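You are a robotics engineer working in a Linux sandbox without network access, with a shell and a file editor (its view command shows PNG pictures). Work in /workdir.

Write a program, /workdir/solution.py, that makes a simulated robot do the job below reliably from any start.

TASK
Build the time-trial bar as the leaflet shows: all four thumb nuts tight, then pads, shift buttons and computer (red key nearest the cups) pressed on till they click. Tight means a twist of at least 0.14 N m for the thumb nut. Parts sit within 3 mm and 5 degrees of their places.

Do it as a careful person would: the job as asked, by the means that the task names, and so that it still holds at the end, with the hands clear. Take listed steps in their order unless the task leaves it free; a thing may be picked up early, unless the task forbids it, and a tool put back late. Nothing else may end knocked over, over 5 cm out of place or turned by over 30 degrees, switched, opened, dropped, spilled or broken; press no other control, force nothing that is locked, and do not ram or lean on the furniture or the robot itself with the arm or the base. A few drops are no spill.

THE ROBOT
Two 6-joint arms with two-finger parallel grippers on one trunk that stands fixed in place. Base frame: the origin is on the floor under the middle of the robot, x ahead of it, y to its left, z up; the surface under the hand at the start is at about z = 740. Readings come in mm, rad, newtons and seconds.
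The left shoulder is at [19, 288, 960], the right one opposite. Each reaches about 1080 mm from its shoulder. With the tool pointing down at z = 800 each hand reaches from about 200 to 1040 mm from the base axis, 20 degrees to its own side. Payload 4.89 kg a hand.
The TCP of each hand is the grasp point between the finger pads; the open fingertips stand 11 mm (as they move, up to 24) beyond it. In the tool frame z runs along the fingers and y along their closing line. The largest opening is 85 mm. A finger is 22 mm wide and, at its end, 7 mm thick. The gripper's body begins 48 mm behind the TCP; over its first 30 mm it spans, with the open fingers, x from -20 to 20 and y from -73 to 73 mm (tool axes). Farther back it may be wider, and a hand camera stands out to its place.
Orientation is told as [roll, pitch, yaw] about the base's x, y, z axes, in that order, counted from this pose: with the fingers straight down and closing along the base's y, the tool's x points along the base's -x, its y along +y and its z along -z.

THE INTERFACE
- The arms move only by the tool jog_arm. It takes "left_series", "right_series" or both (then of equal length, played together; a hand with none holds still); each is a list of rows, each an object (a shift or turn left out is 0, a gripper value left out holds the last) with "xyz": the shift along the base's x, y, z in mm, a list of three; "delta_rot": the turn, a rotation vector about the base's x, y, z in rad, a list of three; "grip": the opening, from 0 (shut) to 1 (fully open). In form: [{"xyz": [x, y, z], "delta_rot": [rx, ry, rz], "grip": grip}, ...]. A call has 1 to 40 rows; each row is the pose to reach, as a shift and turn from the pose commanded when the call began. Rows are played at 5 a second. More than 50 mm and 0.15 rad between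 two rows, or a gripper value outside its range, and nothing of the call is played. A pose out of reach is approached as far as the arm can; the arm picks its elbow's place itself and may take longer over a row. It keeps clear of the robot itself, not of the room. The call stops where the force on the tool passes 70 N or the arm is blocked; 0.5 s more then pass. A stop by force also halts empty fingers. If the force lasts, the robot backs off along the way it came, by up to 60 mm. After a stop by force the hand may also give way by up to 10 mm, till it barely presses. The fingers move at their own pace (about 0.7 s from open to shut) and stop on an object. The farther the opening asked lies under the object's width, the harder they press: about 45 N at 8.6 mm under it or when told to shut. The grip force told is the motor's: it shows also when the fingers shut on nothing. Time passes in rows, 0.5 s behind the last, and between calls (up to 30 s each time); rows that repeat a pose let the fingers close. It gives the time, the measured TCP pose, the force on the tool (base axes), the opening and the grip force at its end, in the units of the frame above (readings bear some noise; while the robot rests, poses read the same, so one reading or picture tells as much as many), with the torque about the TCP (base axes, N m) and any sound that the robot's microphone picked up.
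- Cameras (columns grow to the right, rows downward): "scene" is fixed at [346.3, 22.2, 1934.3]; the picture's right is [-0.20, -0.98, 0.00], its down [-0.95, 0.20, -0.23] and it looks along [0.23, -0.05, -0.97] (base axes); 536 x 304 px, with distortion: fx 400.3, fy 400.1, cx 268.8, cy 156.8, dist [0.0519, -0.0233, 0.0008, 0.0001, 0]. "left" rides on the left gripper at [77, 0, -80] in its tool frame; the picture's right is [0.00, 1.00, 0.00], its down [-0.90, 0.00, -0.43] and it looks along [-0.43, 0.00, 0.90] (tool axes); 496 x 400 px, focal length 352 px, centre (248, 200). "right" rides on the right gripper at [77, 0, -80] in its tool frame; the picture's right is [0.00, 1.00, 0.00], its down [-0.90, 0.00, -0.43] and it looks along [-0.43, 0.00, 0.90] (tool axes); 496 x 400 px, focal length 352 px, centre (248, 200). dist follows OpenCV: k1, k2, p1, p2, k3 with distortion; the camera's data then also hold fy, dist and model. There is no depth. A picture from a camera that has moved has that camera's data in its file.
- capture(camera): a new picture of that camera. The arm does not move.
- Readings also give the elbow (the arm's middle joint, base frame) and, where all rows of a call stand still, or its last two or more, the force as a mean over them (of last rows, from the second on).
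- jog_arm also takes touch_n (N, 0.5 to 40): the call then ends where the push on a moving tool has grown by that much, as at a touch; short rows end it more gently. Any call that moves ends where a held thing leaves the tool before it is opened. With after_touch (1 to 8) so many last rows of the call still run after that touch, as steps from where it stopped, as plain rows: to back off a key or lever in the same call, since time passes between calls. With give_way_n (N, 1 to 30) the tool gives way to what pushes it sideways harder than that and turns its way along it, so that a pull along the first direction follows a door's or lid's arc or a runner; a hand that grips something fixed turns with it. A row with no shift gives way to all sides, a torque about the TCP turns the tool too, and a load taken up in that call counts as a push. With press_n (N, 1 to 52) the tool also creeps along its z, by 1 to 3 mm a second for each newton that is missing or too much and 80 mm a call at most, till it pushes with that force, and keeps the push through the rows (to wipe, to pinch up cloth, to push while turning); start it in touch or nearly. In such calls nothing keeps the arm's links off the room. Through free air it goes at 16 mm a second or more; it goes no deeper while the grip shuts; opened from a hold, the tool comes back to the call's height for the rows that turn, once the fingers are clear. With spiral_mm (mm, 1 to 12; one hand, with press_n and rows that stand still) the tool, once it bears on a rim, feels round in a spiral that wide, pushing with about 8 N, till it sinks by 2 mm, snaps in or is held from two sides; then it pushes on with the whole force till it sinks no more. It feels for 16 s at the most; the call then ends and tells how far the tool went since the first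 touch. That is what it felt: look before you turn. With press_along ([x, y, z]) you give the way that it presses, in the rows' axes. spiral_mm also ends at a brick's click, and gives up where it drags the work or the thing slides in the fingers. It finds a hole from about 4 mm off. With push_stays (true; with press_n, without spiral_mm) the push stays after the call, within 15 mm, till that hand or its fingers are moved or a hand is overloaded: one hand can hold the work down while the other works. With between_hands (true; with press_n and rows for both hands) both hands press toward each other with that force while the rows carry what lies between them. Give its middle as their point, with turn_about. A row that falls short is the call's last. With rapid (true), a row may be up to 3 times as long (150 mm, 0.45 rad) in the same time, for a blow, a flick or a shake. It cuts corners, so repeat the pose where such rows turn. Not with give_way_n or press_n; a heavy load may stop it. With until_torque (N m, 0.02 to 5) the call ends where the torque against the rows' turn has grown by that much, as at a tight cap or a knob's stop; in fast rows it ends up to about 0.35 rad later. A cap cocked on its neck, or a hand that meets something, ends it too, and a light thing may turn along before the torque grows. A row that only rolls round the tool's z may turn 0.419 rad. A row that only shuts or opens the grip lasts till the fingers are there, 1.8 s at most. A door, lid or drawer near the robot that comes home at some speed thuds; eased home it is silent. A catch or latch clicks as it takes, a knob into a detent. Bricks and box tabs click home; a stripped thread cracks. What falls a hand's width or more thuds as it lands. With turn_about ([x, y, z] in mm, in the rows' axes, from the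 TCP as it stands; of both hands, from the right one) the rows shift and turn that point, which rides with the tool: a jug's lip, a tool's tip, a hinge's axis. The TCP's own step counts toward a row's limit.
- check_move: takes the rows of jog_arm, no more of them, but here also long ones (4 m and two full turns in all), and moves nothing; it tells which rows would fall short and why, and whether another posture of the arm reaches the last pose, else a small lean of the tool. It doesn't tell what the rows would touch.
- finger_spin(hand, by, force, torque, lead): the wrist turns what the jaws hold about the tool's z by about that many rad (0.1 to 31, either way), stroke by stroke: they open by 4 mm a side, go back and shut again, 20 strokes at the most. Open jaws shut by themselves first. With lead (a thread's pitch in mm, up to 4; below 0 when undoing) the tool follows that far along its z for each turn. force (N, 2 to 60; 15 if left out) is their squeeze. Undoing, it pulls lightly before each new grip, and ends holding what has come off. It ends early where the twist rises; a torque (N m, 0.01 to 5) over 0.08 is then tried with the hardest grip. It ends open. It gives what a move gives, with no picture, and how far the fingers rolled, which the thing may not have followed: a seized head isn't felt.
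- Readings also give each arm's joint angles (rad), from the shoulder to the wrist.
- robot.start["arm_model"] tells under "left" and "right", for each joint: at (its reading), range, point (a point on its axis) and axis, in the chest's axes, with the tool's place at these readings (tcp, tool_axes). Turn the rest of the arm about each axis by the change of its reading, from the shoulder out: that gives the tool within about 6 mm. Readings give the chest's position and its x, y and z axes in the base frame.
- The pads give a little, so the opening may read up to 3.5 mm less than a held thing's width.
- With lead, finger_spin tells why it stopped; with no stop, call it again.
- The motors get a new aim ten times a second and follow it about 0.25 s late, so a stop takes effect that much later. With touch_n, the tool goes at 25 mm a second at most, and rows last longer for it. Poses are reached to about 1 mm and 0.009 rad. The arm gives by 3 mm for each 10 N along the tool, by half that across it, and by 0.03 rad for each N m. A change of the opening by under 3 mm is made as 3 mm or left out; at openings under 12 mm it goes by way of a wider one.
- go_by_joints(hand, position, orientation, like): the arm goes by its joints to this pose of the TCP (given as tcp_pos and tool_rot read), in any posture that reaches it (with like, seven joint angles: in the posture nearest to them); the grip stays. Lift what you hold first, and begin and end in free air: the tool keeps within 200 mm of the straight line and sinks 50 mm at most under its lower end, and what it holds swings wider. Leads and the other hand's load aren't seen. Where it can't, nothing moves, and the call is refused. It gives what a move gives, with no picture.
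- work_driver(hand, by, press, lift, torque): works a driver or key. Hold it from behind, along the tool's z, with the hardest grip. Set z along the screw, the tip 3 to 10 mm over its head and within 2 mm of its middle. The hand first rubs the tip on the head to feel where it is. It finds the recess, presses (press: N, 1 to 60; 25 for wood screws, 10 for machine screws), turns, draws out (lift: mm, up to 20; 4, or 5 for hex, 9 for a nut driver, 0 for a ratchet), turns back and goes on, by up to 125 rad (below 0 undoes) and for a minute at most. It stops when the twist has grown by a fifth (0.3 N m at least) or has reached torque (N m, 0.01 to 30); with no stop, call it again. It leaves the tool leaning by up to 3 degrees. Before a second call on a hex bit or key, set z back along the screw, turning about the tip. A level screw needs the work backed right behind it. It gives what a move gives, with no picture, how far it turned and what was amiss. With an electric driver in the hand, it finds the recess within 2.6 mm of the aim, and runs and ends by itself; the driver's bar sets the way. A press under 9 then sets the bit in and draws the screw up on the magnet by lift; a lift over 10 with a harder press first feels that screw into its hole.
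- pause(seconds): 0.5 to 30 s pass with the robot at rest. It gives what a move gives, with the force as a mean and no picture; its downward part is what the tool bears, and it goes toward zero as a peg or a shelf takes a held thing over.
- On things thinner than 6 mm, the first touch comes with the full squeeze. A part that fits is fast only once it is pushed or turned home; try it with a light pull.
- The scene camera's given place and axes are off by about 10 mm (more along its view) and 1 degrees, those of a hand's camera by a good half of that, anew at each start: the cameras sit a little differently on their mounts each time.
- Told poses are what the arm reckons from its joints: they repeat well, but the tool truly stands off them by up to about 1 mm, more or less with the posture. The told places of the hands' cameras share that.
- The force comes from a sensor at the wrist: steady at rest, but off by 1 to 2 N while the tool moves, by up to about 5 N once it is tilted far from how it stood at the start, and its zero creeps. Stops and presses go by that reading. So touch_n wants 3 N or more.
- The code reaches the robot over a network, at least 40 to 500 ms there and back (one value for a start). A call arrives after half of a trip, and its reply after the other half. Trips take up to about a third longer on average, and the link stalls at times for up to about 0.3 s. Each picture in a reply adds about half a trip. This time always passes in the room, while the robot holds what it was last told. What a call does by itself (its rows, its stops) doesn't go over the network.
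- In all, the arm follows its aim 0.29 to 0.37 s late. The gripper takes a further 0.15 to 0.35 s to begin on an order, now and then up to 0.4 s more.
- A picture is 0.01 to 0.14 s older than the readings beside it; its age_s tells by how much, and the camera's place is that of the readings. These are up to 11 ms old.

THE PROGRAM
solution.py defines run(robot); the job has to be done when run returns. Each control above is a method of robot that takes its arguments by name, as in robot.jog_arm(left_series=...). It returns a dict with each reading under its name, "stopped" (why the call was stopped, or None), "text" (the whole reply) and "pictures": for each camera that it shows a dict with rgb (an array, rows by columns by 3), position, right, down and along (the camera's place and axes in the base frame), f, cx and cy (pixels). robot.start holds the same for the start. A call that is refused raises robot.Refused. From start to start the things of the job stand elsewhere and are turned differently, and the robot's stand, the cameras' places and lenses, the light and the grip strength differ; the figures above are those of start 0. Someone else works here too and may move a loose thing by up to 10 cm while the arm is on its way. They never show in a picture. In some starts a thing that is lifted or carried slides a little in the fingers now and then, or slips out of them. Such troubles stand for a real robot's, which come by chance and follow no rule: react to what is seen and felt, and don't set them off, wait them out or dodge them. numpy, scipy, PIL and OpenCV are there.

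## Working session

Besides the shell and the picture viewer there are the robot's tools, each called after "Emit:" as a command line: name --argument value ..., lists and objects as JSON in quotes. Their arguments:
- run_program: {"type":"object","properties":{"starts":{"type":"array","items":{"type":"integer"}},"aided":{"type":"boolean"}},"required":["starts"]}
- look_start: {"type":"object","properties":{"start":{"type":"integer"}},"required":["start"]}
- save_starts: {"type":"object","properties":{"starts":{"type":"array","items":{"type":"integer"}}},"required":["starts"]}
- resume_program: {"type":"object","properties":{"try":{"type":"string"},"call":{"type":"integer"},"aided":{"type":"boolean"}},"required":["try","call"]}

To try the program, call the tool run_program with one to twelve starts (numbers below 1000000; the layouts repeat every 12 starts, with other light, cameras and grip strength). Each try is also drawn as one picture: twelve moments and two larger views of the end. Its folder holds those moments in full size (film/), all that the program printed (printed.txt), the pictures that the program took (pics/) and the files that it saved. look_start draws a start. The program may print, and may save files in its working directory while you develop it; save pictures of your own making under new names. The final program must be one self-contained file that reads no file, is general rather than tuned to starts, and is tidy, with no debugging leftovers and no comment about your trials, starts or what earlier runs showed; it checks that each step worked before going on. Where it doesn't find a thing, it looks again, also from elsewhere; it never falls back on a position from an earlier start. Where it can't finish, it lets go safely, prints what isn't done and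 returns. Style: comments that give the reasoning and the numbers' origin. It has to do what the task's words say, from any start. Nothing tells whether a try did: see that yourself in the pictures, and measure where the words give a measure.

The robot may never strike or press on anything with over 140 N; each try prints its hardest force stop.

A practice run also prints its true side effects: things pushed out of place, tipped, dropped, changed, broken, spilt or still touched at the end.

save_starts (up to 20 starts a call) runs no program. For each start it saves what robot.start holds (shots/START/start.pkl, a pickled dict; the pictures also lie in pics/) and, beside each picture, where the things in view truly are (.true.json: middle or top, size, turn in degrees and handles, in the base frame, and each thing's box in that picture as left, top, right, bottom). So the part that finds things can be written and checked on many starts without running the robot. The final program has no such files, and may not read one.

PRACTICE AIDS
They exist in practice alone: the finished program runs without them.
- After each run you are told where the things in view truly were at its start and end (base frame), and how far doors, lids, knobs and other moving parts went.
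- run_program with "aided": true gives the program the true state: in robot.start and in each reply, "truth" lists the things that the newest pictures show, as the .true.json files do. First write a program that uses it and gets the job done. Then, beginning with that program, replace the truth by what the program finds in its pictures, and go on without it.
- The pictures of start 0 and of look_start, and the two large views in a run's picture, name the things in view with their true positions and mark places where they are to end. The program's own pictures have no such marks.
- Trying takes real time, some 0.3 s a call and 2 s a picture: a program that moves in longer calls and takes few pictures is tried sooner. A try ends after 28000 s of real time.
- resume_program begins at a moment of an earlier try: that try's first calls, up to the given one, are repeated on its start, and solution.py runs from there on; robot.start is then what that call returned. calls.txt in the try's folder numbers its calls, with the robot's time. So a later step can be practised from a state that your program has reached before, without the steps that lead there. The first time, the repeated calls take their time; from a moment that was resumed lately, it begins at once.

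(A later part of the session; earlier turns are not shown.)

```bash
cd /workdir && cat src/c_vision.py src/d_arm.py
```

```text
# ---------------------------------------------------------------------------------------------
# Seeing: shapes are fitted to the edges in pictures
# ---------------------------------------------------------------------------------------------

# Hue and its tolerance in degrees; brightness against the table's. Gloss and shade shift both a lot.
HUES = {"red": (0, 9), "orange": (20, 9), "yellow": (46, 11), "blue": (214, 14)}
GREYS = {"black": (0, 0.5), "dark": (0.35, 0.92), "silver": (0.3, 9), "white": (1.0, 9)}


def ramp(value, zero, one):
    return np.clip((value - zero) / (one - zero), 0, 1)


@functools.cache
def fingers(gap):
    return Body(finger_solids(gap))


class Sight:
    """What a hand camera has in view from one tool pose. It follows the arm's latest calibration."""

    def __init__(self, arm, tool, gap):
        self.arm, self.tool = arm, tool
        self.fingers = (fingers(round(gap)), tool)
        self.focal = arm.lens["f"]
        self.centre = np.array([arm.lens["cx"], arm.lens["cy"]]) - 0.5
        self.size = np.array(np.shape(arm.lens["rgb"])[1::-1])

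    @property
    def camera(self):
        return self.tool @ CAMERA_MOUNT @ self.arm.camera_error

    def project(self, points):
        """Pixels of points in the base frame; far off the picture for points behind the camera."""
        q = apply(inv(self.camera), points)
        return self.focal * q[..., :2] / np.maximum(q[..., 2:], 1e-2) + self.centre

    def shows(self, points, others=(), grow=1.0):
        """Which points lie in the picture, hidden neither by the fingers nor by the other things."""
        pixels = self.project(points)
        seen = np.all((pixels > 3) & (pixels < self.size - 4), axis=1)
        for shape, where in (self.fingers, *others):
            if seen.any():
                back = inv(where)
                seen[seen] = ~shape.hides(apply(back, points[seen]), apply(back, self.camera[:3, 3]), grow)
        return seen

    def share(self, shape, where, others):
        """How much of the shape is in the picture and not hidden by other things."""
        return self.shows(apply(where, shape.points[::1 + len(shape.points) // 40]), others).mean()


class View(Sight):
    """One picture of a hand camera."""

    def __init__(self, picture, arm):
        axes = Rotation.from_matrix(np.array([picture["right"], picture["down"], picture["along"]]).T)
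        super().__init__(arm, pose(picture["position"], axes.as_matrix()) @ inv(CAMERA_MOUNT), arm.gap)
        self.rgb = np.asarray(picture["rgb"])
        # Blur acts on light, not on stored values: only in linear light does an edge keep its place.
        self.light = cv2.GaussianBlur((self.rgb.astype(np.float32) / 255) ** 2.2, (0, 0), 0.6)
        self.tints = {}

    def clear_of(self, things):
        """A mask of the pixels that show neither the fingers nor any of these things."""
        mask = np.ones(self.rgb.shape[:2], np.uint8)
        for shape, where in (self.fingers, *things):
            to_camera = inv(self.camera) @ where
            for solid in shape.solids:
                q = apply(to_camera, solid.corners)
                if (q[:, 2] > 5).any():
                    pixels = self.focal * q[:, :2] / np.maximum(q[:, 2:], 5) + self.centre
                    cv2.fillConvexPoly(mask, cv2.convexHull(pixels.round().astype(np.int32)), 0)
        return cv2.erode(mask, np.ones((7, 7)), borderValue=0).astype(np.float32)

    def tone(self):
        """The picture with the grey of the table, which fills most of it, scaled to 1."""
        image = self.light ** (1 / 2.2)
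        pixels = image[160::2, ::2].reshape(-1, 3)      # below the fingers
        value = pixels.mean(1)
        return image / np.maximum(np.median(pixels[value >= 0.6 * np.percentile(value, 80)], axis=0), 0.05)

    def tint(self, colour):
        """How well each pixel has this colour, from 0 to 1."""
        if colour not in self.tints:
            hue, saturation, value = cv2.split(cv2.cvtColor(self.tone, cv2.COLOR_RGB2HSV))
            if colour in HUES:
                middle, half_width = HUES[colour]
                off = abs((hue - middle + 180) % 360 - 180)
                tint = ramp(off, half_width + 6, half_width) * ramp(saturation, 0.2, 0.35) * ramp(value, 0.1, 0.2)
            elif colour in GREYS:
                low, high = GREYS[colour]
                tint = ramp(value, low - 0.12, low) * ramp(value, high + 0.12, high) * ramp(saturation * value, 0.25, 0.15)
            else:
                tint = self.bare()
            self.tints[colour] = (255 * tint).astype(np.uint8)
        return self.tints[colour] / np.float32(255)

    def bare(self):
        """A mask of the pixels that show bare table: wide smooth patches of its grey, and shade."""
        image = cv2.GaussianBlur(np.log(self.tone + 0.15), (0, 0), 1.0)
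        slope = sum(cv2.Sobel(image, -1, *order, scale=1 / 8) ** 2 for order in ((0, 1), (1, 0))).mean(2) ** 0.5
        value = self.tone.mean(2)
        smooth = (slope < 0.025) & (value > 0.3) & (np.ptp(self.tone, axis=2) < 0.2)
        labels, count = ndimage.label(ndimage.binary_erosion(smooth, border_value=1))
        wide = (np.bincount(labels.ravel()) > 500) & (ndimage.mean(value, labels, np.arange(count + 1)) < 1.19)
        return ndimage.binary_dilation((labels > 0) & (wide[labels] | (value < 0.8)), iterations=2)

    def sample(self, image, pixels):
        pixels = np.clip(pixels, -5, 5000).astype(np.float32)
        return cv2.remap(image, pixels[..., 0], pixels[..., 1], cv2.INTER_CUBIC, borderMode=cv2.BORDER_REPLICATE)


class EdgeMatch:
    """A shape's visible edge points in one view, each with the picture's edge next to it."""

    def __init__(self, view, shape, where, others, reach):
        self.view = view
        index, outline = shape.edges_seen(apply(inv(where), view.camera[:3, 3]))
        seen = view.shows(apply(where, shape.points[index]), others)
        index, self.outline = index[seen], outline[seen]
        self.points, self.is_mark = shape.points[index], shape.is_mark[index]
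        self.count = len(index)
        if not self.count:
            return
        pixels = view.project(apply(where, self.points))
        step = view.project(apply(where, self.points + 0.1 * shape.tangents[index])) - pixels
        self.normals = unit(step[:, ::-1] * [-1, 1])
        self.length = 10 * norm(step) * shape.lengths[index]                # in pixels
        self.scale = view.focal / norm(apply(where, self.points) - view.camera[:3, 3])     # pixels a mm
        offsets = np.arange(-reach - 1.5, reach + 1.51, 0.5)
        profile = view.sample(view.light, pixels[:, None] + offsets[:, None] * self.normals[:, None])
        rise = profile[:, 2:] - profile[:, :-2]
        slope, offsets = norm(rise), offsets[2:-2]
        # Contrast in grey levels per pixel, so that dark edges count as they do for the eye.
        contrast = (116 * slope / (np.maximum(profile[:, 1:-1].mean(2), 0) + 0.003) ** 0.55)[:, 1:-1]
        peaks = (slope[:, 1:-1] >= slope[:, 2:]) & (slope[:, 1:-1] > slope[:, :-2])
        merit = peaks * np.minimum(contrast, 40) * np.exp(-0.7 * (offsets / reach) ** 2)
        rows, k = np.arange(self.count), merit.argmax(1)
        a, b, c = (slope[rows, k + i] for i in range(3))
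        self.offset = offsets[k] + np.clip(0.25 * (a - c) / np.minimum(a - 2 * b + c, -1e-9), -0.25, 0.25)
        self.found = pixels + self.offset[:, None] * self.normals
        self.strength = np.clip((contrast[rows, k] - 4) / 12, 0, 1) * peaks[rows, k]
        self.polarity = np.sign(rise[rows, k + 1].sum(1));self.contrast=contrast[rows,k]

    def linearised(self, where, about):
        """Misses along the normals, and their change with a small move of the shape and of the camera."""
        to_camera = inv(self.view.camera) @ where
        q = apply(to_camera, self.points)
        miss = np.einsum("ij,ij->i", self.view.project(apply(where, self.points)) - self.found, self.normals)
        by_q = np.c_[self.normals, -np.einsum("ij,ij->i", self.normals, q[:, :2]) / q[:, 2]]
        by_q *= self.view.focal / q[:, 2:]
        by_point = by_q @ (to_camera @ about)[:3, :3]
        return miss, np.c_[by_point, np.cross(apply(inv(about), self.points), by_point)], -np.c_[by_q, np.cross(q, by_q)]


# How far a pose on the table may differ from its guess, along and about x, y, z (mm, rad).
ON_TABLE = (30, 30, 0.7, 0.003, 0.003, 0.5)
VIEW_NOISE = 0.5        # px: the told pose of each single view is off by about that
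EDGE_NOISE = 1.0        # px for 3 px of edge; above their scatter, since neighbours err together


def fit(shape, guess, views, others=(), freedom=ON_TABLE, reaches=(6, 3, 2, 1.5), about=np.eye(4), calibrate=False):
    """The pose near the guess at which the shape's edges lie best on those of the pictures.

    The freedom counts along and about the axes of about, a pose in the shape's frame.
    With calibrate, the error of the camera's mount is solved for too. Returns the pose and the
    edge matches of the last round.
    """
    where, matches = guess, []
    for reach in reaches:
        matches = [m for m in (EdgeMatch(v, shape, where, others, reach) for v in views) if m.count]
        if not matches:
            break
        # Unknowns: pose (6), camera mount (6), a shift of all edges to their dark side, a shift per view.
        blocks = []
        for i, m in enumerate(matches):
            miss, by_pose, by_camera = m.linearised(where, about)
            by_view = np.zeros((m.count, 2 * len(matches)))
            by_view[:, 2 * i:2 * i + 2] = m.normals
            weight = m.strength * np.minimum(m.length / 3, 1.5) / EDGE_NOISE ** 2
            blocks.append(np.c_[miss, weight, by_pose, by_camera, m.polarity, by_view])
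        table = np.vstack(blocks)
        miss, weight, jacobian = table[:, 0], table[:, 1], table[:, 2:]
        spread = np.r_[freedom, np.array([10, 10, 10, 0.02, 0.02, 0.02]) * (1 if calibrate else 1e-6), 0.3,
                       np.full(2 * len(matches), VIEW_NOISE / 4 if len(matches) > 1 else 1e-4)]
        so_far = inv(guess @ about) @ where @ about
        drift = np.zeros(len(spread))
        drift[:6] = np.r_[so_far[:3, 3], turn_between(np.eye(4), so_far)]
        x = np.zeros(len(spread))
        for _ in range(6):
            w = weight / (1 + ((miss + jacobian @ x) / (reach / 3)) ** 2)
            x = -np.linalg.solve(jacobian.T @ (jacobian * w[:, None]) + np.diag(spread ** -2.0),
                                 jacobian.T @ (w * miss) + drift / spread ** 2)
        where = squared(where @ about @ pose(x[:3], x[3:6]) @ inv(about))
        if calibrate:
            views[0].arm.camera_error = views[0].arm.camera_error @ pose(x[6:9], x[9:12])
    return where, matches


def support(matches):
    """The share of the visible outline and marks that has an edge of the picture on it."""
    hit = total = 0.0
    for m in matches:
        length = m.length * (m.outline | m.is_mark)
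        hit += (length * m.strength * (abs(m.offset) < np.maximum(1.3, 0.6 * m.scale))).sum()
        total += length.sum()
    return hit / max(total, 20.0)


# ---------------------------------------------------------------------------------------------
# One arm: its reach, its moves, its camera
# ---------------------------------------------------------------------------------------------

ROW_MM, ROW_RAD = 46.0, 0.135       # a little under what one row may take


class Trouble(Exception):
    """A step did not work out; the caller may look again and retry."""


class Arm:
    def __init__(self, robot, name):
        self.robot, self.name = robot, name
        self.side = 1 if name == "left" else -1
        self.reading = robot.start
        self.lens = robot.start["pictures"][name]
        self.heard = ""
        self.camera_error = np.eye(4)       # true camera pose in the frame of the told one
        self.tcp_bias = np.zeros(3)         # the TCP as the camera's pose implies it, less the told TCP
        self.stand = None                   # the stand's pose as this arm sees it; the arms differ by 1 to 3 mm
        self.latest = None                  # the picture taken since the last move, if any
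        self.aim = self.tool                # the commanded pose, which rows count from
        model = robot.start["arm_model"][name]
        self.turning = [i for i, axis in enumerate(model["axis"]) if norm(axis) > 0.5]
        chest = pose(robot.start["chest position"], np.array(robot.start["chest axes"]).T)
        self.zero = np.array(model["at"])[self.turning]
        self.limits = np.array(model["range"])[self.turning]
        self.pivots = apply(chest, np.array(model["point"])[self.turning])
        self.axes = unit(np.array(model["axis"])[self.turning]) @ chest[:3, :3].T
        self.home = chest @ pose(model["tcp"], Rotation.from_matrix(np.array(model["tool_axes"]).T).as_matrix())

    def read(self, key):
        return np.array(self.reading[f"{self.name}_{key}"], float)

    @property
    def tool(self):
        """The measured pose of the TCP, in the frame that this arm's pictures are told in."""
        if self.latest is not None:
            return self.latest.tool
        axes = Rotation.from_euler("xyz", self.read("tool_rot")).as_matrix() @ DOWN
        return pose(self.read("tcp_pos") + self.tcp_bias, axes)

    @property
    def gap(self):
        return float(np.clip(self.read("finger_gap"), 0, FULL_GAP))

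    @property
    def joints(self):
        return self.read("joint angles")[self.turning]

    def forward(self, joints):
        """The tool's pose, and a point on and the direction of each joint's axis."""
        turns = Rotation.from_rotvec(self.axes * (joints - self.zero)[:, None]).as_matrix()
        turn, shift, pivots, axes = np.eye(3), np.zeros(3), [], []
        for own, pivot, axis in zip(turns, self.pivots, self.axes):
            pivots.append(turn @ pivot + shift)
            axes.append(turn @ axis)
            turn = turn @ own
            shift = pivots[-1] - turn @ pivot
        return pose(shift, turn) @ self.home, np.array(pivots), np.array(axes)

    def solve(self, target, near=None):
        """Joint angles for a tool pose, or None if it is out of easy reach.

        With near, the wrist roll stays continuous with those angles; else any roll in range will do.
        """
        joints = (self.zero if near is None else near).copy()
        for _ in range(25):
            tool, pivots, axes = self.forward(joints)
            # The first five joints place the TCP and aim the fingers; the last one only rolls.
            miss = np.r_[target[:3, 3] - tool[:3, 3], 300 * (target[:3, 2] - tool[:3, 2])]
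            if norm(miss) < 0.3:
                break
            jacobian = np.c_[np.cross(axes, tool[:3, 3] - pivots), 300 * np.cross(axes, tool[:3, 2])][:5].T
            step = np.linalg.solve(jacobian.T @ jacobian + 30 * np.eye(5), jacobian.T @ miss)
            joints[:5] += step * min(1, 0.5 / abs(step).max())
            joints[2] = max(joints[2], 0.2)
        else:
            return None
        joints[5] += turn_between(tool, target) @ axes[5]
        if near is None:
            joints[5] = wrap(joints[5])
        # The model is good to 6 mm only, so the elbow keeps well short of straight.
        inside = np.all(joints > self.limits[:, 0] + 0.12) and np.all(joints < self.limits[:, 1] - 0.12)
        return joints if inside and joints[2] > 0.35 else None

    def body(self):
        """The hand and forearm where they are now, as a thing for the other arm to avoid."""
        pivots = self.forward(self.joints)[1]
        cube = 55 * grid((-1, 1), (-1, 1), (-1, 1))
        links = [np.r_[a + cube, b + cube] for a, b in zip(pivots[2:], pivots[3:])]
        return Body([apply(self.tool, s) for s in finger_solids(self.gap) + BODY_SOLIDS] + links), np.eye(4)

    def call(self, control, **arguments):
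        self.reading = getattr(self.robot, control)(**arguments)
        self.heard += str(self.reading.get("heard") or "")
        self.latest = None
        self.aim = self.tool
        return self.reading

    def play(self, poses, gap=None, **options):
        """Plays poses as rows. Returns why it stopped, or None."""
        for first in range(0, len(poses), 40):
            start, part = self.aim, poses[first:first + 40]
            rows = [{"xyz": (p[:3, 3] - start[:3, 3]).tolist(), "delta_rot": turn_between(start, p).tolist()}
                    for p in part]
            if gap is not None:
                rows[0]["grip"] = float(np.clip(gap / FULL_GAP, 0, 1))
            if self.call("jog_arm", **{f"{self.name}_series": rows}, **options)["stopped"]:
                break
            # The tool stops a few tenths of a mm off its aim, by chance. Taking each reading for
            # the aim would add up two such errors; a third of it only mends a lasting offset.
            distance, angle = gap_between(part[-1], self.tool)
            if distance < 2.5 and angle < 0.03 and "press_n" not in options:
                self.aim = blend(part[-1], self.tool, 0.33 if gap_between(start, part[-1])[0] > 1 else 0)
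        return self.reading["stopped"]

    def rows_through(self, waypoints, step=ROW_MM):
        return [row for a, b in zip([self.aim, *waypoints], waypoints) for row in steps(a, b, step, ROW_RAD)]

    def travel(self, rows, gap=None):
        """Plays rows that should meet nothing."""
        stopped = self.play(rows, gap)
        if stopped:
            raise Trouble(f"the {self.name} arm was stopped: {stopped}")
        if gap_between(rows[-1], self.tool)[0] > 8:
            raise Trouble(f"the {self.name} arm fell short")

    def exactly(self, target):
        """Goes to a pose close by, to 0.3 mm across.

        The arm doesn't act on steps under about 1 mm and ends each move off by chance. So it
        comes in from a little way off, again if need be.
        """
        for _ in range(5):
            self.travel(self.rows_through([shifted(target, (2.5, 2.5, 2.5)) @ pose(turn=(0.02, 0.02, 0.02)), target]))
            if norm((self.tool - target)[:2, 3]) < 0.3 and gap_between(target, self.tool)[1] < 0.006:
                break

    def grip(self, gap):
        self.play([self.aim], gap)

    def relax(self, free):
        """Gives way till the force is as in free air. The arm yields by up to 0.3 mm a newton."""
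        for _ in range(4):
            push = self.read("force") - free
            if norm(push) < 4:
                break
            self.play(self.rows_through([shifted(self.aim, 0.25 * push)], 5))

    def look(self):
        self.latest = View(self.robot.capture(camera=self.name)["pictures"][self.name], self)
        bias = self.latest.tool[:3, 3] - self.read("tcp_pos")
        self.aim, self.tcp_bias = shifted(self.aim, bias - self.tcp_bias), bias
        return self.latest
```

```bash
cd /workdir && cat src/e_find.py src/f_plan.py
```

```text
# ---------------------------------------------------------------------------------------------
# Finding: pictures are laid onto level planes, where a shape's outline is slid over them
# ---------------------------------------------------------------------------------------------

CELL, LEVEL, DIRECTIONS = 2.5, 5.0, 8       # mm across, mm in height, bins of edge direction


def pattern(shape, colour, rest=np.eye(4)):
    """Rows (x, y, z, direction) along the shape's outline and marks from above, and points of its colour."""
    corners = apply(rest, shape.corners)
    eye = apply(inv(rest), np.r_[corners[:, :2].mean(0), 5000])
    index, is_outline = shape.edges_seen(eye)
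    tangents = shape.tangents[index] @ rest[:3, :3].T
    keep = (is_outline | shape.is_mark[index]) & (abs(tangents[:, 2]) < 0.9)
    edges = np.c_[apply(rest, shape.points[index]), np.arctan2(tangents[:, 1], tangents[:, 0])][keep]
    chance = shape.lengths[index][keep]
    some = np.random.default_rng(0).choice(len(edges), min(60, len(edges)), replace=False, p=chance / chance.sum())
    return edges[some], {colour: apply(rest, shape.painted[:20])}


def leaflet_corner(side):
    """The pattern of one lower corner of a leaflet, which is seldom in view as a whole."""
    along, y = np.arange(0.0, 160, 10), side * LEAFLET_WIDTH / 2
    bottom = [(0, y - side * t, 0, np.pi / 2) for t in along]
    upright = [(0.57 * z, y, z, 0) for z in along // 40 * 20]
    # The bare table beside it tells the corner from the printed frames.
    return np.array(bottom + upright), {"white": np.array([(0.57 * z, y - side * (t + 10), z) for z in (10, 40) for t in along]),
                                        "bare": grid((10, 30), y + side * np.array([15, 30]), (0,))}


class TableMap:
    """What several views show together of a rectangle of the table and of the space above it."""

    def __init__(self, views, known, low, high):
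        self.low = np.array(low, float)
        self.size = tuple(np.ceil((np.array(high) - low) / CELL).astype(int))
        self.views = [(view, view.clear_of(known)) for view in views]
        self.cache = {}

    def layers(self, height):
        """For each view: a function that lays an image onto this level, where it is seen, and how far off."""
        cells = np.array([[0, CELL, self.low[0]], [CELL, 0, self.low[1]], [0, 0, TABLE_Z + height], [0, 0, 1]])
        rows, columns = (i.astype(np.float32) for i in np.ogrid[:self.size[0], :self.size[1]])
        for view, clear in self.views:
            to_camera = (inv(view.camera) @ cells)[:3]
            lens = np.array([[view.focal, 0, view.centre[0]], [0, view.focal, view.centre[1]], [0, 0, 1]])
            lay = functools.partial(cv2.warpPerspective, M=lens @ to_camera, dsize=self.size[::-1],
                                    flags=cv2.INTER_LINEAR | cv2.WARP_INVERSE_MAP)
            a, b, c = to_camera[2].astype(np.float32)
            depth = a * columns + b * rows + c
            seen = lay(clear) * (depth > 20)
            if seen.any():
                yield view, lay, seen, depth

    def mean(self, height, feature, channels=()):
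        """A feature's mean over the views; near ones count more, as they show more."""
        total, weights = np.zeros(channels + self.size, np.float32), np.full(self.size, 0.02, np.float32)
        for view, lay, seen, depth in self.layers(height):
            weight = seen / np.maximum(depth / 300, 1) ** 3
            total += weight * feature(view, lay)
            weights += weight
        return total / weights

    def edges(self, height):
        """For each direction, how clearly the views agree on an edge that runs that way."""
        def doubled_angle(view, lay):
            image = lay(np.log(view.tone + 0.15))
            dx, dy = (cv2.Sobel(image, -1, *order, scale=1 / 8) for order in ((0, 1), (1, 0)))
            add = np.ones((1, 3), np.float32)
            a, b = cv2.transform(dy * dy - dx * dx, add), cv2.transform(-2 * dx * dy, add)
            return np.array([a, b]) / (np.hypot(a, b) + 0.003)    # half weight at 3 % a cell: above soft shadows
        if height not in self.cache:
            a, b = self.mean(height, doubled_angle, (2,))
            angles = 2 * np.pi * np.arange(DIRECTIONS, dtype=np.float32) / DIRECTIONS
            self.cache[height] = [cv2.GaussianBlur(np.maximum(a * np.cos(t) + b * np.sin(t), 0), (0, 0), 0.6)
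                                  for t in angles]
        return self.cache[height]

    def tints(self, height, colour):
        if (height, colour) not in self.cache:
            self.cache[height, colour] = self.mean(height, lambda view, lay: lay(view.tint(colour)))
        return self.cache[height, colour]

    def along(self, images, points, yaw):
        """The mean over these points, each in its own image, for every place of the origin."""
        total = np.zeros(self.size, np.float32)
        for image, shift in zip(images, (apply(flat(0, 0, 0, yaw), points[:, :3])[:, :2] / CELL).round().astype(int)):
            if np.all(abs(shift) < self.size):
                target = tuple(slice(max(0, -s), n - max(0, s)) for s, n in zip(shift, self.size))
                total[target] += image[tuple(slice(max(0, s), n - max(0, -s)) for s, n in zip(shift, self.size))]
        return total / len(points)

    def search(self, edges, patches, yaws, count):
        """The poses on the table at which outline and colour suit a pattern best, with their scores."""
        step = LEVEL if np.ptp(edges[:, 2]) < 100 else 4 * LEVEL
        # Both long sides have to show: one alone could be any straight edge.
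        sides = np.array_split(edges[edges[:, 1].argsort()], 2)
        best, best_yaw = np.zeros(self.size, np.float32), np.zeros(self.size)
        for yaw in yaws:
            score = np.ones(self.size, np.float32)
            for colour, points in patches.items():
                score *= self.along([self.tints(2 * step * round(z / step / 2), colour) for z in points[:, 2]], points, yaw)
            for side in sides:
                fields = [self.edges(step * round(z / step))[round((direction + yaw) / np.pi * DIRECTIONS) % DIRECTIONS]
                          for z, direction in side[:, 2:]]
                score *= np.sqrt(self.along(fields, side, yaw))
            best_yaw[score > best] = yaw
            np.maximum(best, score, out=best)
        peaks = np.argwhere((best == cv2.dilate(best, np.ones((9, 9)))) & (best > 0.08))
        peaks = sorted(map(tuple, peaks), key=lambda cell: -best[cell])[:count]
        return [(float(best[cell]), flat(*(self.low + CELL * np.array(cell)), TABLE_Z, best_yaw[cell])) for cell in peaks]

    def long_line(self, axis, span, search):
        """Where, within search, an edge of the table lies that crosses this axis; None if none shows.

        Looks along the stretch of the other axis given by span, and allows for a skew of 2 degrees.
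        """
        field = np.moveaxis(self.edges(0)[0 if axis else DIRECTIONS // 2], axis, 0)
        seen = np.moveaxis(self.mean(0, lambda view, lay: 1) > 0.5, axis, 0)
        places, others = (self.low[i] + CELL * np.arange(self.size[i]) for i in (axis, 1 - axis))
        columns = np.flatnonzero((others > span[0]) & (others < span[1]))
        best = np.zeros(len(places))
        for skew in np.radians(np.arange(-2, 2.1, 0.5)):
            rows = np.arange(len(places))[:, None] + np.round(skew * (columns - columns.mean())).astype(int)
            rows = np.clip(rows, 0, len(places) - 1)
            best = np.maximum(best, field[rows, columns].sum(1) / np.maximum(seen[rows, columns].sum(1), 500 / CELL))
        best *= (places > min(search)) & (places < max(search))
        # A wall's foot has a second edge just behind, that of its shadow; take the nearer one.
        strong = places[best > max(0.36, 0.7 * best.max())]
        return strong[abs(strong - search[0]).argmin()] if len(strong) else None

    def clutter(self, low, high):
        """Solids round whatever stands between these corners and is not known.

        A place is taken if it is in view and next to no view shows bare table behind it.
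        """
        heights = np.arange(2, 300, 10)
        cells = self.low + CELL * np.moveaxis(np.indices(self.size), 0, 2)[::2, ::2]
        taken = np.zeros((*cells.shape[:2], len(heights)), bool)
        for k, height in enumerate(heights):
            views, bare = np.zeros((2, *self.size), np.float32)
            for view, lay, seen, _ in self.layers(height):
                views += seen
                bare += seen * lay(view.tint("bare"))
            taken[..., k] = ((views > (0.5 if k else 1.5)) & (bare < 0.15 * views))[::2, ::2]
        # Thin shreds are shadows and the like, and what is there stands on the table.
        taken[..., 0] &= np.all((cells > low) & (cells < high), axis=2)
        taken = ndimage.binary_opening(taken & taken[..., :1], np.ones((3, 3, 1)))
        labels = ndimage.label(taken)[0]
        index = np.argwhere(taken & np.isin(labels, labels[..., 0]))
        points = np.c_[cells[index[:, 0], index[:, 1]], TABLE_Z + heights[index[:, 2]] + 5]
        # One hull for each thing and each 60 mm square, so that none swallows a part beside it.
        group = np.unique(np.c_[labels[tuple(index.T)], index[:, :2] // 12], axis=0, return_inverse=True)[1].ravel()
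        spread = grid((-1, 1), (-1, 1), (-10, 0))
        return [(points[group == g, None] + spread).reshape(-1, 3) for g in np.unique(group)]


def best_views(views, shape, where, others, count):
    worth = [v.share(shape, where, others) / norm(v.camera[:3, 3] - where[:3, 3]) for v in views]
    return [views[i] for i in np.argsort(worth)[::-1][:count] if worth[i] > 0]


def colour_share(views, shape, where, colour, others):
    """How well the pixels that the shape would cover have its colour."""
    tints = []
    for view in views:
        points = apply(where, shape.painted)
        pixels = view.project(points[view.shows(points, others, 2.0)])
        if len(pixels):
            tints += view.sample(view.tint(colour), pixels[None])[0].tolist()
    return np.sum(tints) / max(len(tints), 5)


def examine(shape, colour, guess, views, others, freedom=ON_TABLE, reaches=(8, 5, 3, 2)):
    """Fits a shape near the guess. Returns how credible it is there, from 0 to 1, and its pose."""
    views = best_views(views, shape, guess, others, 4)
    where, matches = fit(shape, guess, views, others, freedom, reaches)
    return support(matches) * min(1.0, colour_share(views, shape, where, colour, others) / 0.7), where


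# ---------------------------------------------------------------------------------------------
# Planning: where the hand, what it holds and the arm's links keep clear of everything
# ---------------------------------------------------------------------------------------------

LINK_RADIUS = 70.0      # the wrist's housings stand out about that far from the joints
NEAR, WIDE = 4.0, 15.0  # room to keep in slow straight moves, and in fast ones
OVERHEAD = TABLE_Z + 240        # with the TCP at this height the hand clears all that is built


@functools.cache
def hand_skin(gap):
    solids = finger_solids(gap)
    return np.r_[Body(solids[:2] + solids[3:5]).skin(4), Body(solids[2::3]).skin(7), Body(BODY_SOLIDS).skin(11)]


class Load:
    """Points on the hand at one opening and on the part that it holds, in the tool frame."""

    def __init__(self, gap, kind=None, held=None):
        self.gap, self.holds = gap, kind is not None
        self.points = hand_skin(round(gap))
        # The hand's body is modelled more coarsely than the fingers, so it gets more room.
        self.slack = 4 * ramp(-self.points[:, 2], 10, 100)
        if kind:
            self.points = np.r_[self.points, apply(held, kind.skin)]
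            self.slack = np.r_[self.slack, np.zeros(len(kind.skin))]

    def over_table(self, tool):
        return (apply(tool, self.points)[:, 2] - self.slack).min() - TABLE_Z


class Obstacles:
    """Bodies with their poses."""

    def __init__(self, things):
        self.things = things
        bounds = np.array([apply(where, body.bounds) for body, where in things]).reshape(-1, 8, 3)
        self.low, self.high = bounds.min(1), bounds.max(1)

    def distance(self, points, up_to, slack=0.0):
        """The least distance from the points to the things, less each point's slack; up_to at most."""
        slack = np.broadcast_to(slack, len(points))
        least, reach, columns = up_to, up_to + slack.max(), points.T.copy()
        close = np.all((self.low < columns.max(1) + reach) & (self.high > columns.min(1) - reach), axis=1)
        for k in np.flatnonzero(close):
            near, (body, where) = within(columns, self.low[k] - reach, self.high[k] + reach), self.things[k]
            if len(near):
                least = min(least, (body.distance(apply(inv(where), points[near]), reach) - slack[near]).min())
        return least


def swing(a, b, turn):
    """Rows from a to b that go round the vertical by this angle, which may be the long way."""
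    back = flat(0, 0, 0, -turn) @ b
    n = int(max(gap_between(a, b)[0] / (0.8 * ROW_MM), (abs(turn) + gap_between(a, back)[1]) / ROW_RAD)) + 1
    return [pose(blend(a, b, s)[:3, 3], (flat(0, 0, 0, s * turn) @ blend(a, back, s))[:3, :3])
            for s in np.arange(1, n + 1) / n]


class Space(Obstacles):
    """The room that one arm has among some things."""

    def __init__(self, arm, things):
        super().__init__(things)
        self.arm = arm

    def plus(self, shape, where):
        return Space(self.arm, self.things + [(shape, where)])

    def room(self, tools, load):
        points = np.vstack([apply(tool, load.points) for tool in tools])
        return self.distance(points, WIDE + 1, np.tile(load.slack, len(tools)))

    def posture(self, tools, near=None):
        """The joint angles at the last of these poses, or None if the arm can't pass through them all."""
        for tool in tools:
            near = self.arm.solve(tool, near)
            if near is None:
                return None
            elbow, wrist, knuckle = self.arm.forward(near)[1][2:5]
            links = np.r_[np.linspace(elbow, wrist, 7), [knuckle]]
            if links[:, 2].min() < TABLE_Z + LINK_RADIUS or self.distance(links, 1.0, LINK_RADIUS) < 0:
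                return None
        return near

    def clear(self, start, end, load, need):
        """Whether the load keeps this much room on the straight way between two poses."""
        way = steps(start, end, 9, 0.05)
        return all(self.distance(apply(tool, load.points), need + 1, load.slack) >= need for tool in way)

    def rise(self, tool, load, height):
        """The pose at this height that the hand can rise to, or None.

        At the edge of its reach the arm has to straighten the fingers or draw in as it rises.
        """
        if height <= tool[2, 3]:
            return tool
        top = at_height(tool, height)
        inward = 0.5 * (height - tool[2, 3]) * unit((self.arm.pivots[0] - tool[:3, 3]) * [1, 1, 0])
        for end in (top, upright(top), shifted(top, inward)):
            way = steps(tool, end, 80, 0.3)
            if self.posture([tool, *way]) is not None:
                need = min(NEAR, self.room([tool], load) - 0.5)
                return end if self.clear(tool, end, load, need) and min(map(load.over_table, way)) > 0 else None
        return None

    def way_out(self, tool, load, moves):
        """The first of these moves (each a list of shifts) after which the hand can rise freely.

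        Returns its waypoints, or None. Where the hand starts tight, it only must not get tighter.
        """
        need = min(NEAR, self.room([tool], load) - 0.5)
        for shifts in moves:
            path = [tool] + [shifted(tool, by) for by in np.cumsum(shifts, axis=0)]
            if (all(self.clear(a, b, load, need) for a, b in zip(path, path[1:])) and self.room(path[-1:], load) > NEAR
                    and self.posture(path) is not None and self.rise(path[-1], load, OVERHEAD) is not None):
                return path[1:]
        return None

    def route(self, goal, load):
        """Rows from the arm's pose to the goal: up as little as will do, across, and down."""
        arm, start = self.arm, self.arm.aim
        there = self.posture([goal])
        if there is None:
            return None
        # The wrist can't roll all the way round, so the joints tell which way to turn.
        by_joints = ((there - arm.joints) * arm.axes[:, 2])[[0, 5]].sum()
        for height in [min(start[2, 3], goal[2, 3]), *np.arange(OVERHEAD - 180, OVERHEAD + 270, 30)]:
            a, b = (self.rise(end, load, height) for end in (start, goal))
            if a is None or b is None or min(load.over_table(a), load.over_table(b)) < WIDE:
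                continue
            across = swing(a, b, by_joints + wrap(yaw_of(b) - yaw_of(a) - by_joints))
            if self.room([a, *across], load) > WIDE and self.posture(across[::-3][::-1], arm.joints) is not None:
                # The arm lags by 0.3 s and would cut the corners, so they are held for a moment.
                up = steps(start, a, ROW_MM, ROW_RAD) + [a] if a is not start else []
                down = [b, b] + steps(b, goal, ROW_MM, ROW_RAD) if b is not goal else []
                return up + across + down
        return None


def upright(tool):
    """The pose with the fingers turned straight down by the shortest way."""
    lean = np.arccos(np.clip(-tool[2, 2], -1, 1)) * unit(np.cross(tool[:3, 2], (0, 0, -1)))
    return pose(tool[:3, 3], Rotation.from_rotvec(lean).as_matrix() @ tool[:3, :3])


def backwards(tool):
    """Moves that draw the hand back along its fingers."""
    return [[-length * tool[:3, 2]] for length in (70, 110, 160, 40, 25)]


def lifts(tool):
    """Moves that take a part off the table: up, back, or just off the table and out sideways."""
    sideways = [[(0, 0, 5), (length * np.cos(a), length * np.sin(a), 0), (0, 0, 30)]
                for length in (15, 30, 50, 80, 120) for a in np.radians(range(0, 360, 30))]
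    return [[(0, 0, 35)], *backwards(tool), *sideways]


def grasps(kind, where):
    """Tool poses that pinch a part which lies so, each with its hold and its pitch about the closing line."""
    for hold in kind.holds:
        centre, axis = apply(where, hold.centre), where[:3, :3] @ hold.axis
        if abs(axis[2]) > 0.4:
            continue
        for y, pitch in itertools.product((axis, -axis), np.radians((0, 12, -12, 24, -24, 36, -36, 48, -48, 58, -58))):
            z = Rotation.from_rotvec(pitch * y).apply(unit(y[2] * y - [0, 0, 1]))
            x = np.cross(y, z)
            # A leaning finger is lowest at one corner; the pinch moves there, 7 of its 11 mm off the middle.
            tip = centre + hold.bite * z + 7 * np.clip(x[2] / 0.6, -1, 1) * x
            tip[2] = max(tip[2], TABLE_Z + 1.5 + 11 * abs(x[2]) + 16 * abs(y[2]))
            yield pose(tip - tip_reach(hold.width) * z, np.c_[x, y, z]), hold, abs(pitch)


def viewpoints(target, distance):
    """Tool poses from which the camera has the target this far ahead, just under the fingertips."""
    in_tool = apply(CAMERA_MOUNT, distance * unit((0, 0.1, 1)))
    for pitch, yaw in itertools.product(np.radians((0, -20, 25)), np.radians(range(0, 360, 45))):
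        axes = Rotation.from_euler("yz", (-pitch, yaw)).as_matrix() @ DOWN
        yield pose(target - axes @ in_tool, axes)
```

```bash
cd /workdir && cat src/g_scene.py src/h_look.py
```

```text
# ---------------------------------------------------------------------------------------------
# The scene: what is known of the room and of where each part is
# ---------------------------------------------------------------------------------------------

REACH_LOW, REACH_HIGH = (180.0, -950.0), (1280.0, 950.0)    # nothing beyond can meet a hand


def overlaps(shape, where, things):
    return Obstacles(things).distance(apply(where, shape.inside), 1.0) < 0


class Part:
    def __init__(self, kind):
        self.kind = kind
        self.pose = None        # where it lies loose; None while it is held, mounted or missing
        self.seat = None        # its place on the stand, once it is mounted
        self.last = None        # where it was last known to be
        self.held = False

    @property
    def middle(self):
        return apply(self.pose, self.kind.shape.bounds.mean(0))

    def lose(self, near):
        self.pose, self.held, self.last = None, False, np.r_[near[:2], TABLE_Z]


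class Scene:
    def __init__(self, arms):
        self.arms = arms
        self.parts = [Part(kind) for kind in KINDS for _ in kind.seats]
        self.leaflets, self.walls, self.clutter = [], [], []
        self.parked = {}        # each arm's body at its resting place
        self.decoys = []        # kinds and places at which a close look showed something else
        self.low, self.high = np.array(REACH_LOW), np.array(REACH_HIGH)     # the table's corners

    def loose(self, kind=None):
        return [p for p in self.parts if p.pose is not None and kind in (None, p.kind)]

    def missing(self, kind=None):
        return [p for p in self.parts if p.pose is None and p.seat is None and not p.held and kind in (None, p.kind)]

    def built(self, arm):
        if arm.stand is None:
            return []
        return [(STAND, arm.stand)] + [(p.kind.shape, arm.stand @ p.seat) for p in self.parts if p.seat is not None]

    def shapes(self, arm, but=None):
        """All things of known shape, which may hide others in a picture."""
        return self.built(arm) + self.leaflets + [(p.kind.shape, p.pose) for p in self.loose() if p is not but]

    def fixed(self, arm):
        return self.clutter + self.walls + [body for other, body in self.parked.items() if other is not arm]

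    def space(self, arm, but=None):
        return Space(arm, self.shapes(arm, but) + self.fixed(arm))

    def space_with(self, arm, filled):
        """The space as it would be with these seats filled and no loose parts about."""
        built = [(kind.shape, arm.stand @ seat) for kind, seat in filled]
        return Space(arm, [(STAND, arm.stand)] + built + self.leaflets + self.fixed(arm))

    def space_ahead(self, arm, part):
        """The space as it will be when it is this part's turn."""
        step = KINDS.index(part.kind)
        built = self.space_with(arm, [(kind, seat) for kind in KINDS[:step + 1] for seat in kind.seats])
        return Space(arm, built.things + [(p.kind.shape, p.pose) for p in self.loose() if p is not part])

    def find_stand(self, views):
        table = TableMap(views, [], (300, -400), (1000, 400))
        found = table.search(*pattern(STAND, "black"), np.radians(np.arange(-45, 46, 3)), 1)
        return found[0][1] if found and found[0][0] > 0.2 else None

    def find_leaflets(self, views):
        arm = self.arms[0]
        known = self.built(arm)
        table = TableMap(views, known, (arm.stand[0, 3] + 100, -1200), (REACH_HIGH[0], 1200))
        found = []
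        for side in (1, -1):
            for score, guess in table.search(*leaflet_corner(side), np.radians(np.arange(-15, 16, 1.5)), 2):
                belief, where = examine(LEAFLET, "white", guess, views, known, reaches=(12, 8, 4, 2))
                found.append((score * belief, where))
        self.leaflets = []
        for merit, where in sorted(found, key=lambda entry: -entry[0]):
            if merit > 0.11 and not overlaps(LEAFLET, where, self.shapes(arm)):
                self.leaflets.append((LEAFLET, where))

    def find_edges(self, views):
        """The table's edges. A wall is assumed on each but the front one, standing out 100 mm past that."""
        arm = self.arms[0]
        table = TableMap(views, self.shapes(arm), REACH_LOW, REACH_HIGH)
        self.walls = []
        for axis, corner, sign in ((0, self.low, -1), (0, self.high, 1), (1, self.low, -1), (1, self.high, 1)):
            span = (self.low[0], self.high[0]) if axis else arm.stand[1, 3] + np.array([-600, 600])
            edge = table.long_line(axis, span, arm.stand[axis, 3] + sign * np.array([280, 1500]))
            if edge is not None:
                corner[axis] = edge
                if (axis, sign) != (0, -1):
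                    extent = [(self.low[0] - 100, 2000), (-2000, 2000), (0, 2500)]
                    extent[axis] = (edge, edge + sign * 1000)
                    self.walls.append((Body([box(*extent)]), np.eye(4)))

    def find_clutter(self, views):
        table = TableMap(views, self.shapes(self.arms[0]), self.low, self.high)
        self.clutter = [(Body([solid]), np.eye(4)) for solid in table.clutter(self.low + 25, self.high - 25)]

    def find_parts(self, views, least, low=REACH_LOW, high=REACH_HIGH, only=None):
        """Looks for the missing parts, or for only one, between two corners. Returns the finds with their merits."""
        arm = views[-1].arm
        known = self.shapes(arm)
        table = TableMap(views, known, np.maximum(low, self.low - 30), np.minimum(high, self.high + 30))
        wanted, guesses, found = [only] if only else self.missing(), [], {}
        for kind in KINDS:
            count = sum(part.kind is kind for part in wanted)
            if count:
                # Steps of yaw that move the far end by 5 mm.
                yaws = np.arange(0, 2 * np.pi / kind.symmetry, min(0.13, 5 / kind.radius)) if kind.symmetry < ROUND else [0]
                for score, guess in table.search(*pattern(kind.shape, kind.colour), yaws, count + 5):
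                    belief, where = examine(kind.shape, kind.colour, guess, views, known)
                    if belief > 0.5 and not any(k is kind and norm(at - where[:3, 3]) < 10 for k, at in self.decoys):
                        guesses.append((score * belief, kind, where))
        for merit, kind, where in sorted(guesses, key=lambda entry: -entry[0]):
            parts = [part for part in wanted if part.kind is kind and part.pose is None]
            if merit > least and parts and not overlaps(kind.shape, where, self.shapes(arm)):
                part = min(parts, key=lambda p: np.inf if p.last is None else norm(p.last - where[:3, 3]))
                part.pose, found[part] = where, merit
                note("  found", kind.name, merit, where)
        return found


# ---------------------------------------------------------------------------------------------
# Looking round
# ---------------------------------------------------------------------------------------------

SURVEY_Z = 1080.0       # over everything on the table, and low enough to make out a thumb nut
# x, y to the arm's own side, yaw towards that side in degrees. Till the walls are known, the
# forearm has to stay within the shoulder's width, which it does up to y = 280.
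INNER_LOOKS = [(380, 200, 0), (430, 260, 90), (760, 260, 90), (640, 150, 0), (760, 260, -90), (740, 120, -160),
               (480, 270, -90)]
OUTER_LOOKS = [(740, 0), (600, 90), (420, 0)]
# Places in the stand's frame and yaws: turning the hand tells the camera's offset from the stand's.
STAND_LOOKS = [((-60, 0, 320), 0), ((50, 0, 220), 90), ((50, 0, 220), 0), ((50, 0, 220), -90)]
SURE = 0.4              # the merit above which a find needs no second look


def tool_down(at, yaw=0.0):
    return flat(*at, np.radians(yaw)) @ pose(turn=DOWN)


class Lookout:
    """Moves the arms about, one at a time, and keeps the scene up to date."""

    def __init__(self, robot):
        self.arms = [Arm(robot, "left"), Arm(robot, "right")]
        self.scene = Scene(self.arms)
        self.busy = None        # the arm that is away from its resting place

    def go(self, arm, goal, load=None, but=None):
        """Takes the hand to a pose in free air. Returns False if there is no way."""
        if self.busy not in (None, arm):
            self.park(self.busy)
        rows = self.scene.space(arm, but).route(goal, load or Load(FULL_GAP))
        if rows is None:
            return False
        self.busy = arm
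        arm.travel(rows, None if load and load.holds else (load.gap if load else FULL_GAP))
        return True

    def park(self, arm):
        for x, y in grid((300, 420), (450, 380, 280) if self.scene.walls else (280,)):
            if self.go(arm, tool_down((x, arm.side * y, 1200)), Load(arm.gap)):
                self.scene.parked[arm], self.busy = arm.body(), None
                return
        raise Trouble(f"the {arm.name} arm finds no way to its resting place")

    def arms_for(self, place):
        """Both arms, the one on that side of the stand first."""
        return self.arms[::1 if place[1] > self.arms[0].stand[1, 3] else -1]

    def inner_views(self, lower=0):
        return [arm.look() for arm in self.arms for x, y, yaw in INNER_LOOKS
                if self.go(arm, tool_down((x, arm.side * y, SURVEY_Z - lower), arm.side * yaw))]

    def outer_views(self):
        views = []
        for arm in self.arms[::-1]:
            # The forearm stands out by 200 mm. With no wall seen on its side, the hand goes no
            # farther than the inner views have shown the table to be open.
            edge = (self.scene.high if arm.side > 0 else -self.scene.low)[1]
            for x, yaw in OUTER_LOOKS:
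                if self.go(arm, tool_down((x, arm.side * min(edge - 205, 560), SURVEY_Z), arm.side * yaw)):
                    views.append(arm.look())
        return views

    def survey(self):
        scene = self.scene
        for arm in self.arms:
            self.park(arm)
        views = self.inner_views()
        stand = scene.find_stand(views)
        if stand is None:
            views += self.inner_views(lower=50)
            stand = scene.find_stand(views)
        if stand is None:
            raise Trouble("the stand is not to be seen")
        for arm in self.arms:
            arm.stand = stand
        for arm in self.arms[::-1]:
            views += [arm.look() for at, yaw in STAND_LOOKS if self.go(arm, tool_down(apply(stand, at), yaw))]
            arm.stand, matches = fit(STAND, stand, [view for view in views if view.arm is arm],
                                     freedom=(30, 30, 1, 0.002, 0.002, 0.3),
                                     reaches=(20, 14, 10, 6, 4, 3, 2, 1.5, 1.5), calibrate=True)
            note("stand", arm.name, arm.stand, arm.camera_error, support(matches))
            if support(matches) < 0.5:
                raise Trouble(f"the {arm.name} camera can't be matched to the stand")
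        scene.find_leaflets(views)
        scene.find_edges(views)
        views += self.outer_views()
        scene.find_leaflets(views)
        note("room", scene.low - stand[:2, 3], scene.high - stand[:2, 3], len(scene.leaflets))
        # Parts that are found no longer confuse the search for those that they hide.
        scene.find_parts(views, SURE)
        for _ in range(3):
            doubtful = scene.find_parts(views, 0.15) if scene.missing() else {}
            scene.find_clutter(views)
            if all([self.confirm(part, views) for part in doubtful]):
                break

    def look_at(self, arms, shape, where, but, distance, unlike=(), first=None):
        """A new view of a shape, from where most of it shows and from another side than before."""
        target = apply(where, shape.bounds.mean(0))
        for arm in arms:
            others = self.scene.shapes(arm, but)

            def worth(tool):
                repeats = sum(gap_between(tool, view.tool)[1] < 1.2 for view in unlike)
                return (min(Sight(arm, tool, FULL_GAP).share(shape, where, others), 0.7) - 0.3 * repeats
                        + 0.25 * (tool is first) - 0.03 * gap_between(arm.aim if first is None else first, tool)[1])
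            tools = [*viewpoints(target, distance), *viewpoints(target, distance + 70)]
            for tool in sorted(tools if first is None else [first] + tools, key=worth, reverse=True):
                if self.go(arm, tool):
                    return [arm.look()]
        return []

    def confirm(self, part, views):
        """Takes a close look at a doubtful find, and drops it if it is something else."""
        close = []
        for _ in range(2):
            close += self.look_at(self.arms_for(part.middle), part.kind.shape, part.pose, part, 210, close)
            if close:
                belief, where = examine(part.kind.shape, part.kind.colour, part.pose, close, self.scene.shapes(close[-1].arm, part))
                note("  confirm", part.kind.name, belief, where)
                if belief > 0.55:
                    part.pose = where
                    break
        else:
            self.scene.decoys.append((part.kind, part.pose[:3, 3]))
            part.pose = None
        views += close
        return part.pose is not None

    def inspect(self, arm, part, first):
        """Looks at a part just before it is taken. Returns whether it still lies where it was known."""
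        scene, kind, before, middle = self.scene, part.kind, part.pose, part.middle
        views = []
        for _ in range(2):
            views += self.look_at([arm], kind.shape, before, part, 220, views, None if views else first)
            if not views:
                raise Trouble(f"there is no way to look at the {kind.name}")
            belief, where = examine(kind.shape, kind.colour, before, views, scene.shapes(arm, part))
            note("  inspect", kind.name, belief, inv(before) @ where)
            keep(views[-1], [(kind.shape, where)], "inspect")
            if belief < 0.85:
                # Someone may have moved it by up to 100 mm, and half its outline may still match.
                part.lose(middle)
                scene.find_parts(views, 0.2, middle[:2] - 130 - kind.radius, middle[:2] + 130 + kind.radius, part)
                if part.pose is not None:
                    rival = examine(kind.shape, kind.colour, part.pose, views, scene.shapes(arm, part))
                    if rival[0] > max(belief + 0.08, 0.6):
                        belief, where = rival
                        note("  MOVED", kind.name, belief, inv(before) @ where)
            if belief > (0.7 if len(views) == 1 else 0.5):
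                part.pose = where
                return norm(part.middle - middle) < 8
            part.pose = before
        part.lose(middle)
        return False

    def hunt(self, part):
        """Looks for a missing part: round where it was last, then all over the table."""
        scene, views = self.scene, []

        def find(*corners):
            if views:
                for found, merit in scene.find_parts(views, 0.15, *corners).items():
                    if merit < SURE:
                        self.confirm(found, views)
            return part.pose is not None

        if part.last is not None:
            for _ in range(2):
                for _ in range(2):
                    views += self.look_at(self.arms_for(part.last), part.kind.shape, pose(part.last), None, 340, views)
                if find(part.last[:2] - 300, part.last[:2] + 300):
                    return
        views += self.inner_views() + self.outer_views()
        if find():
            return
        # What lies under the bar shows only from low down.
        stand = self.arms[0].stand
        for y in (-110, 110):
            place, low = apply(stand, (0, y, 0)), []
            for _ in range(3):
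                low += self.look_at(self.arms_for(place), part.kind.shape, pose(place), None, 240, low)
            views += low
        find(stand[:2, 3] - 300, stand[:2, 3] + 300)
```

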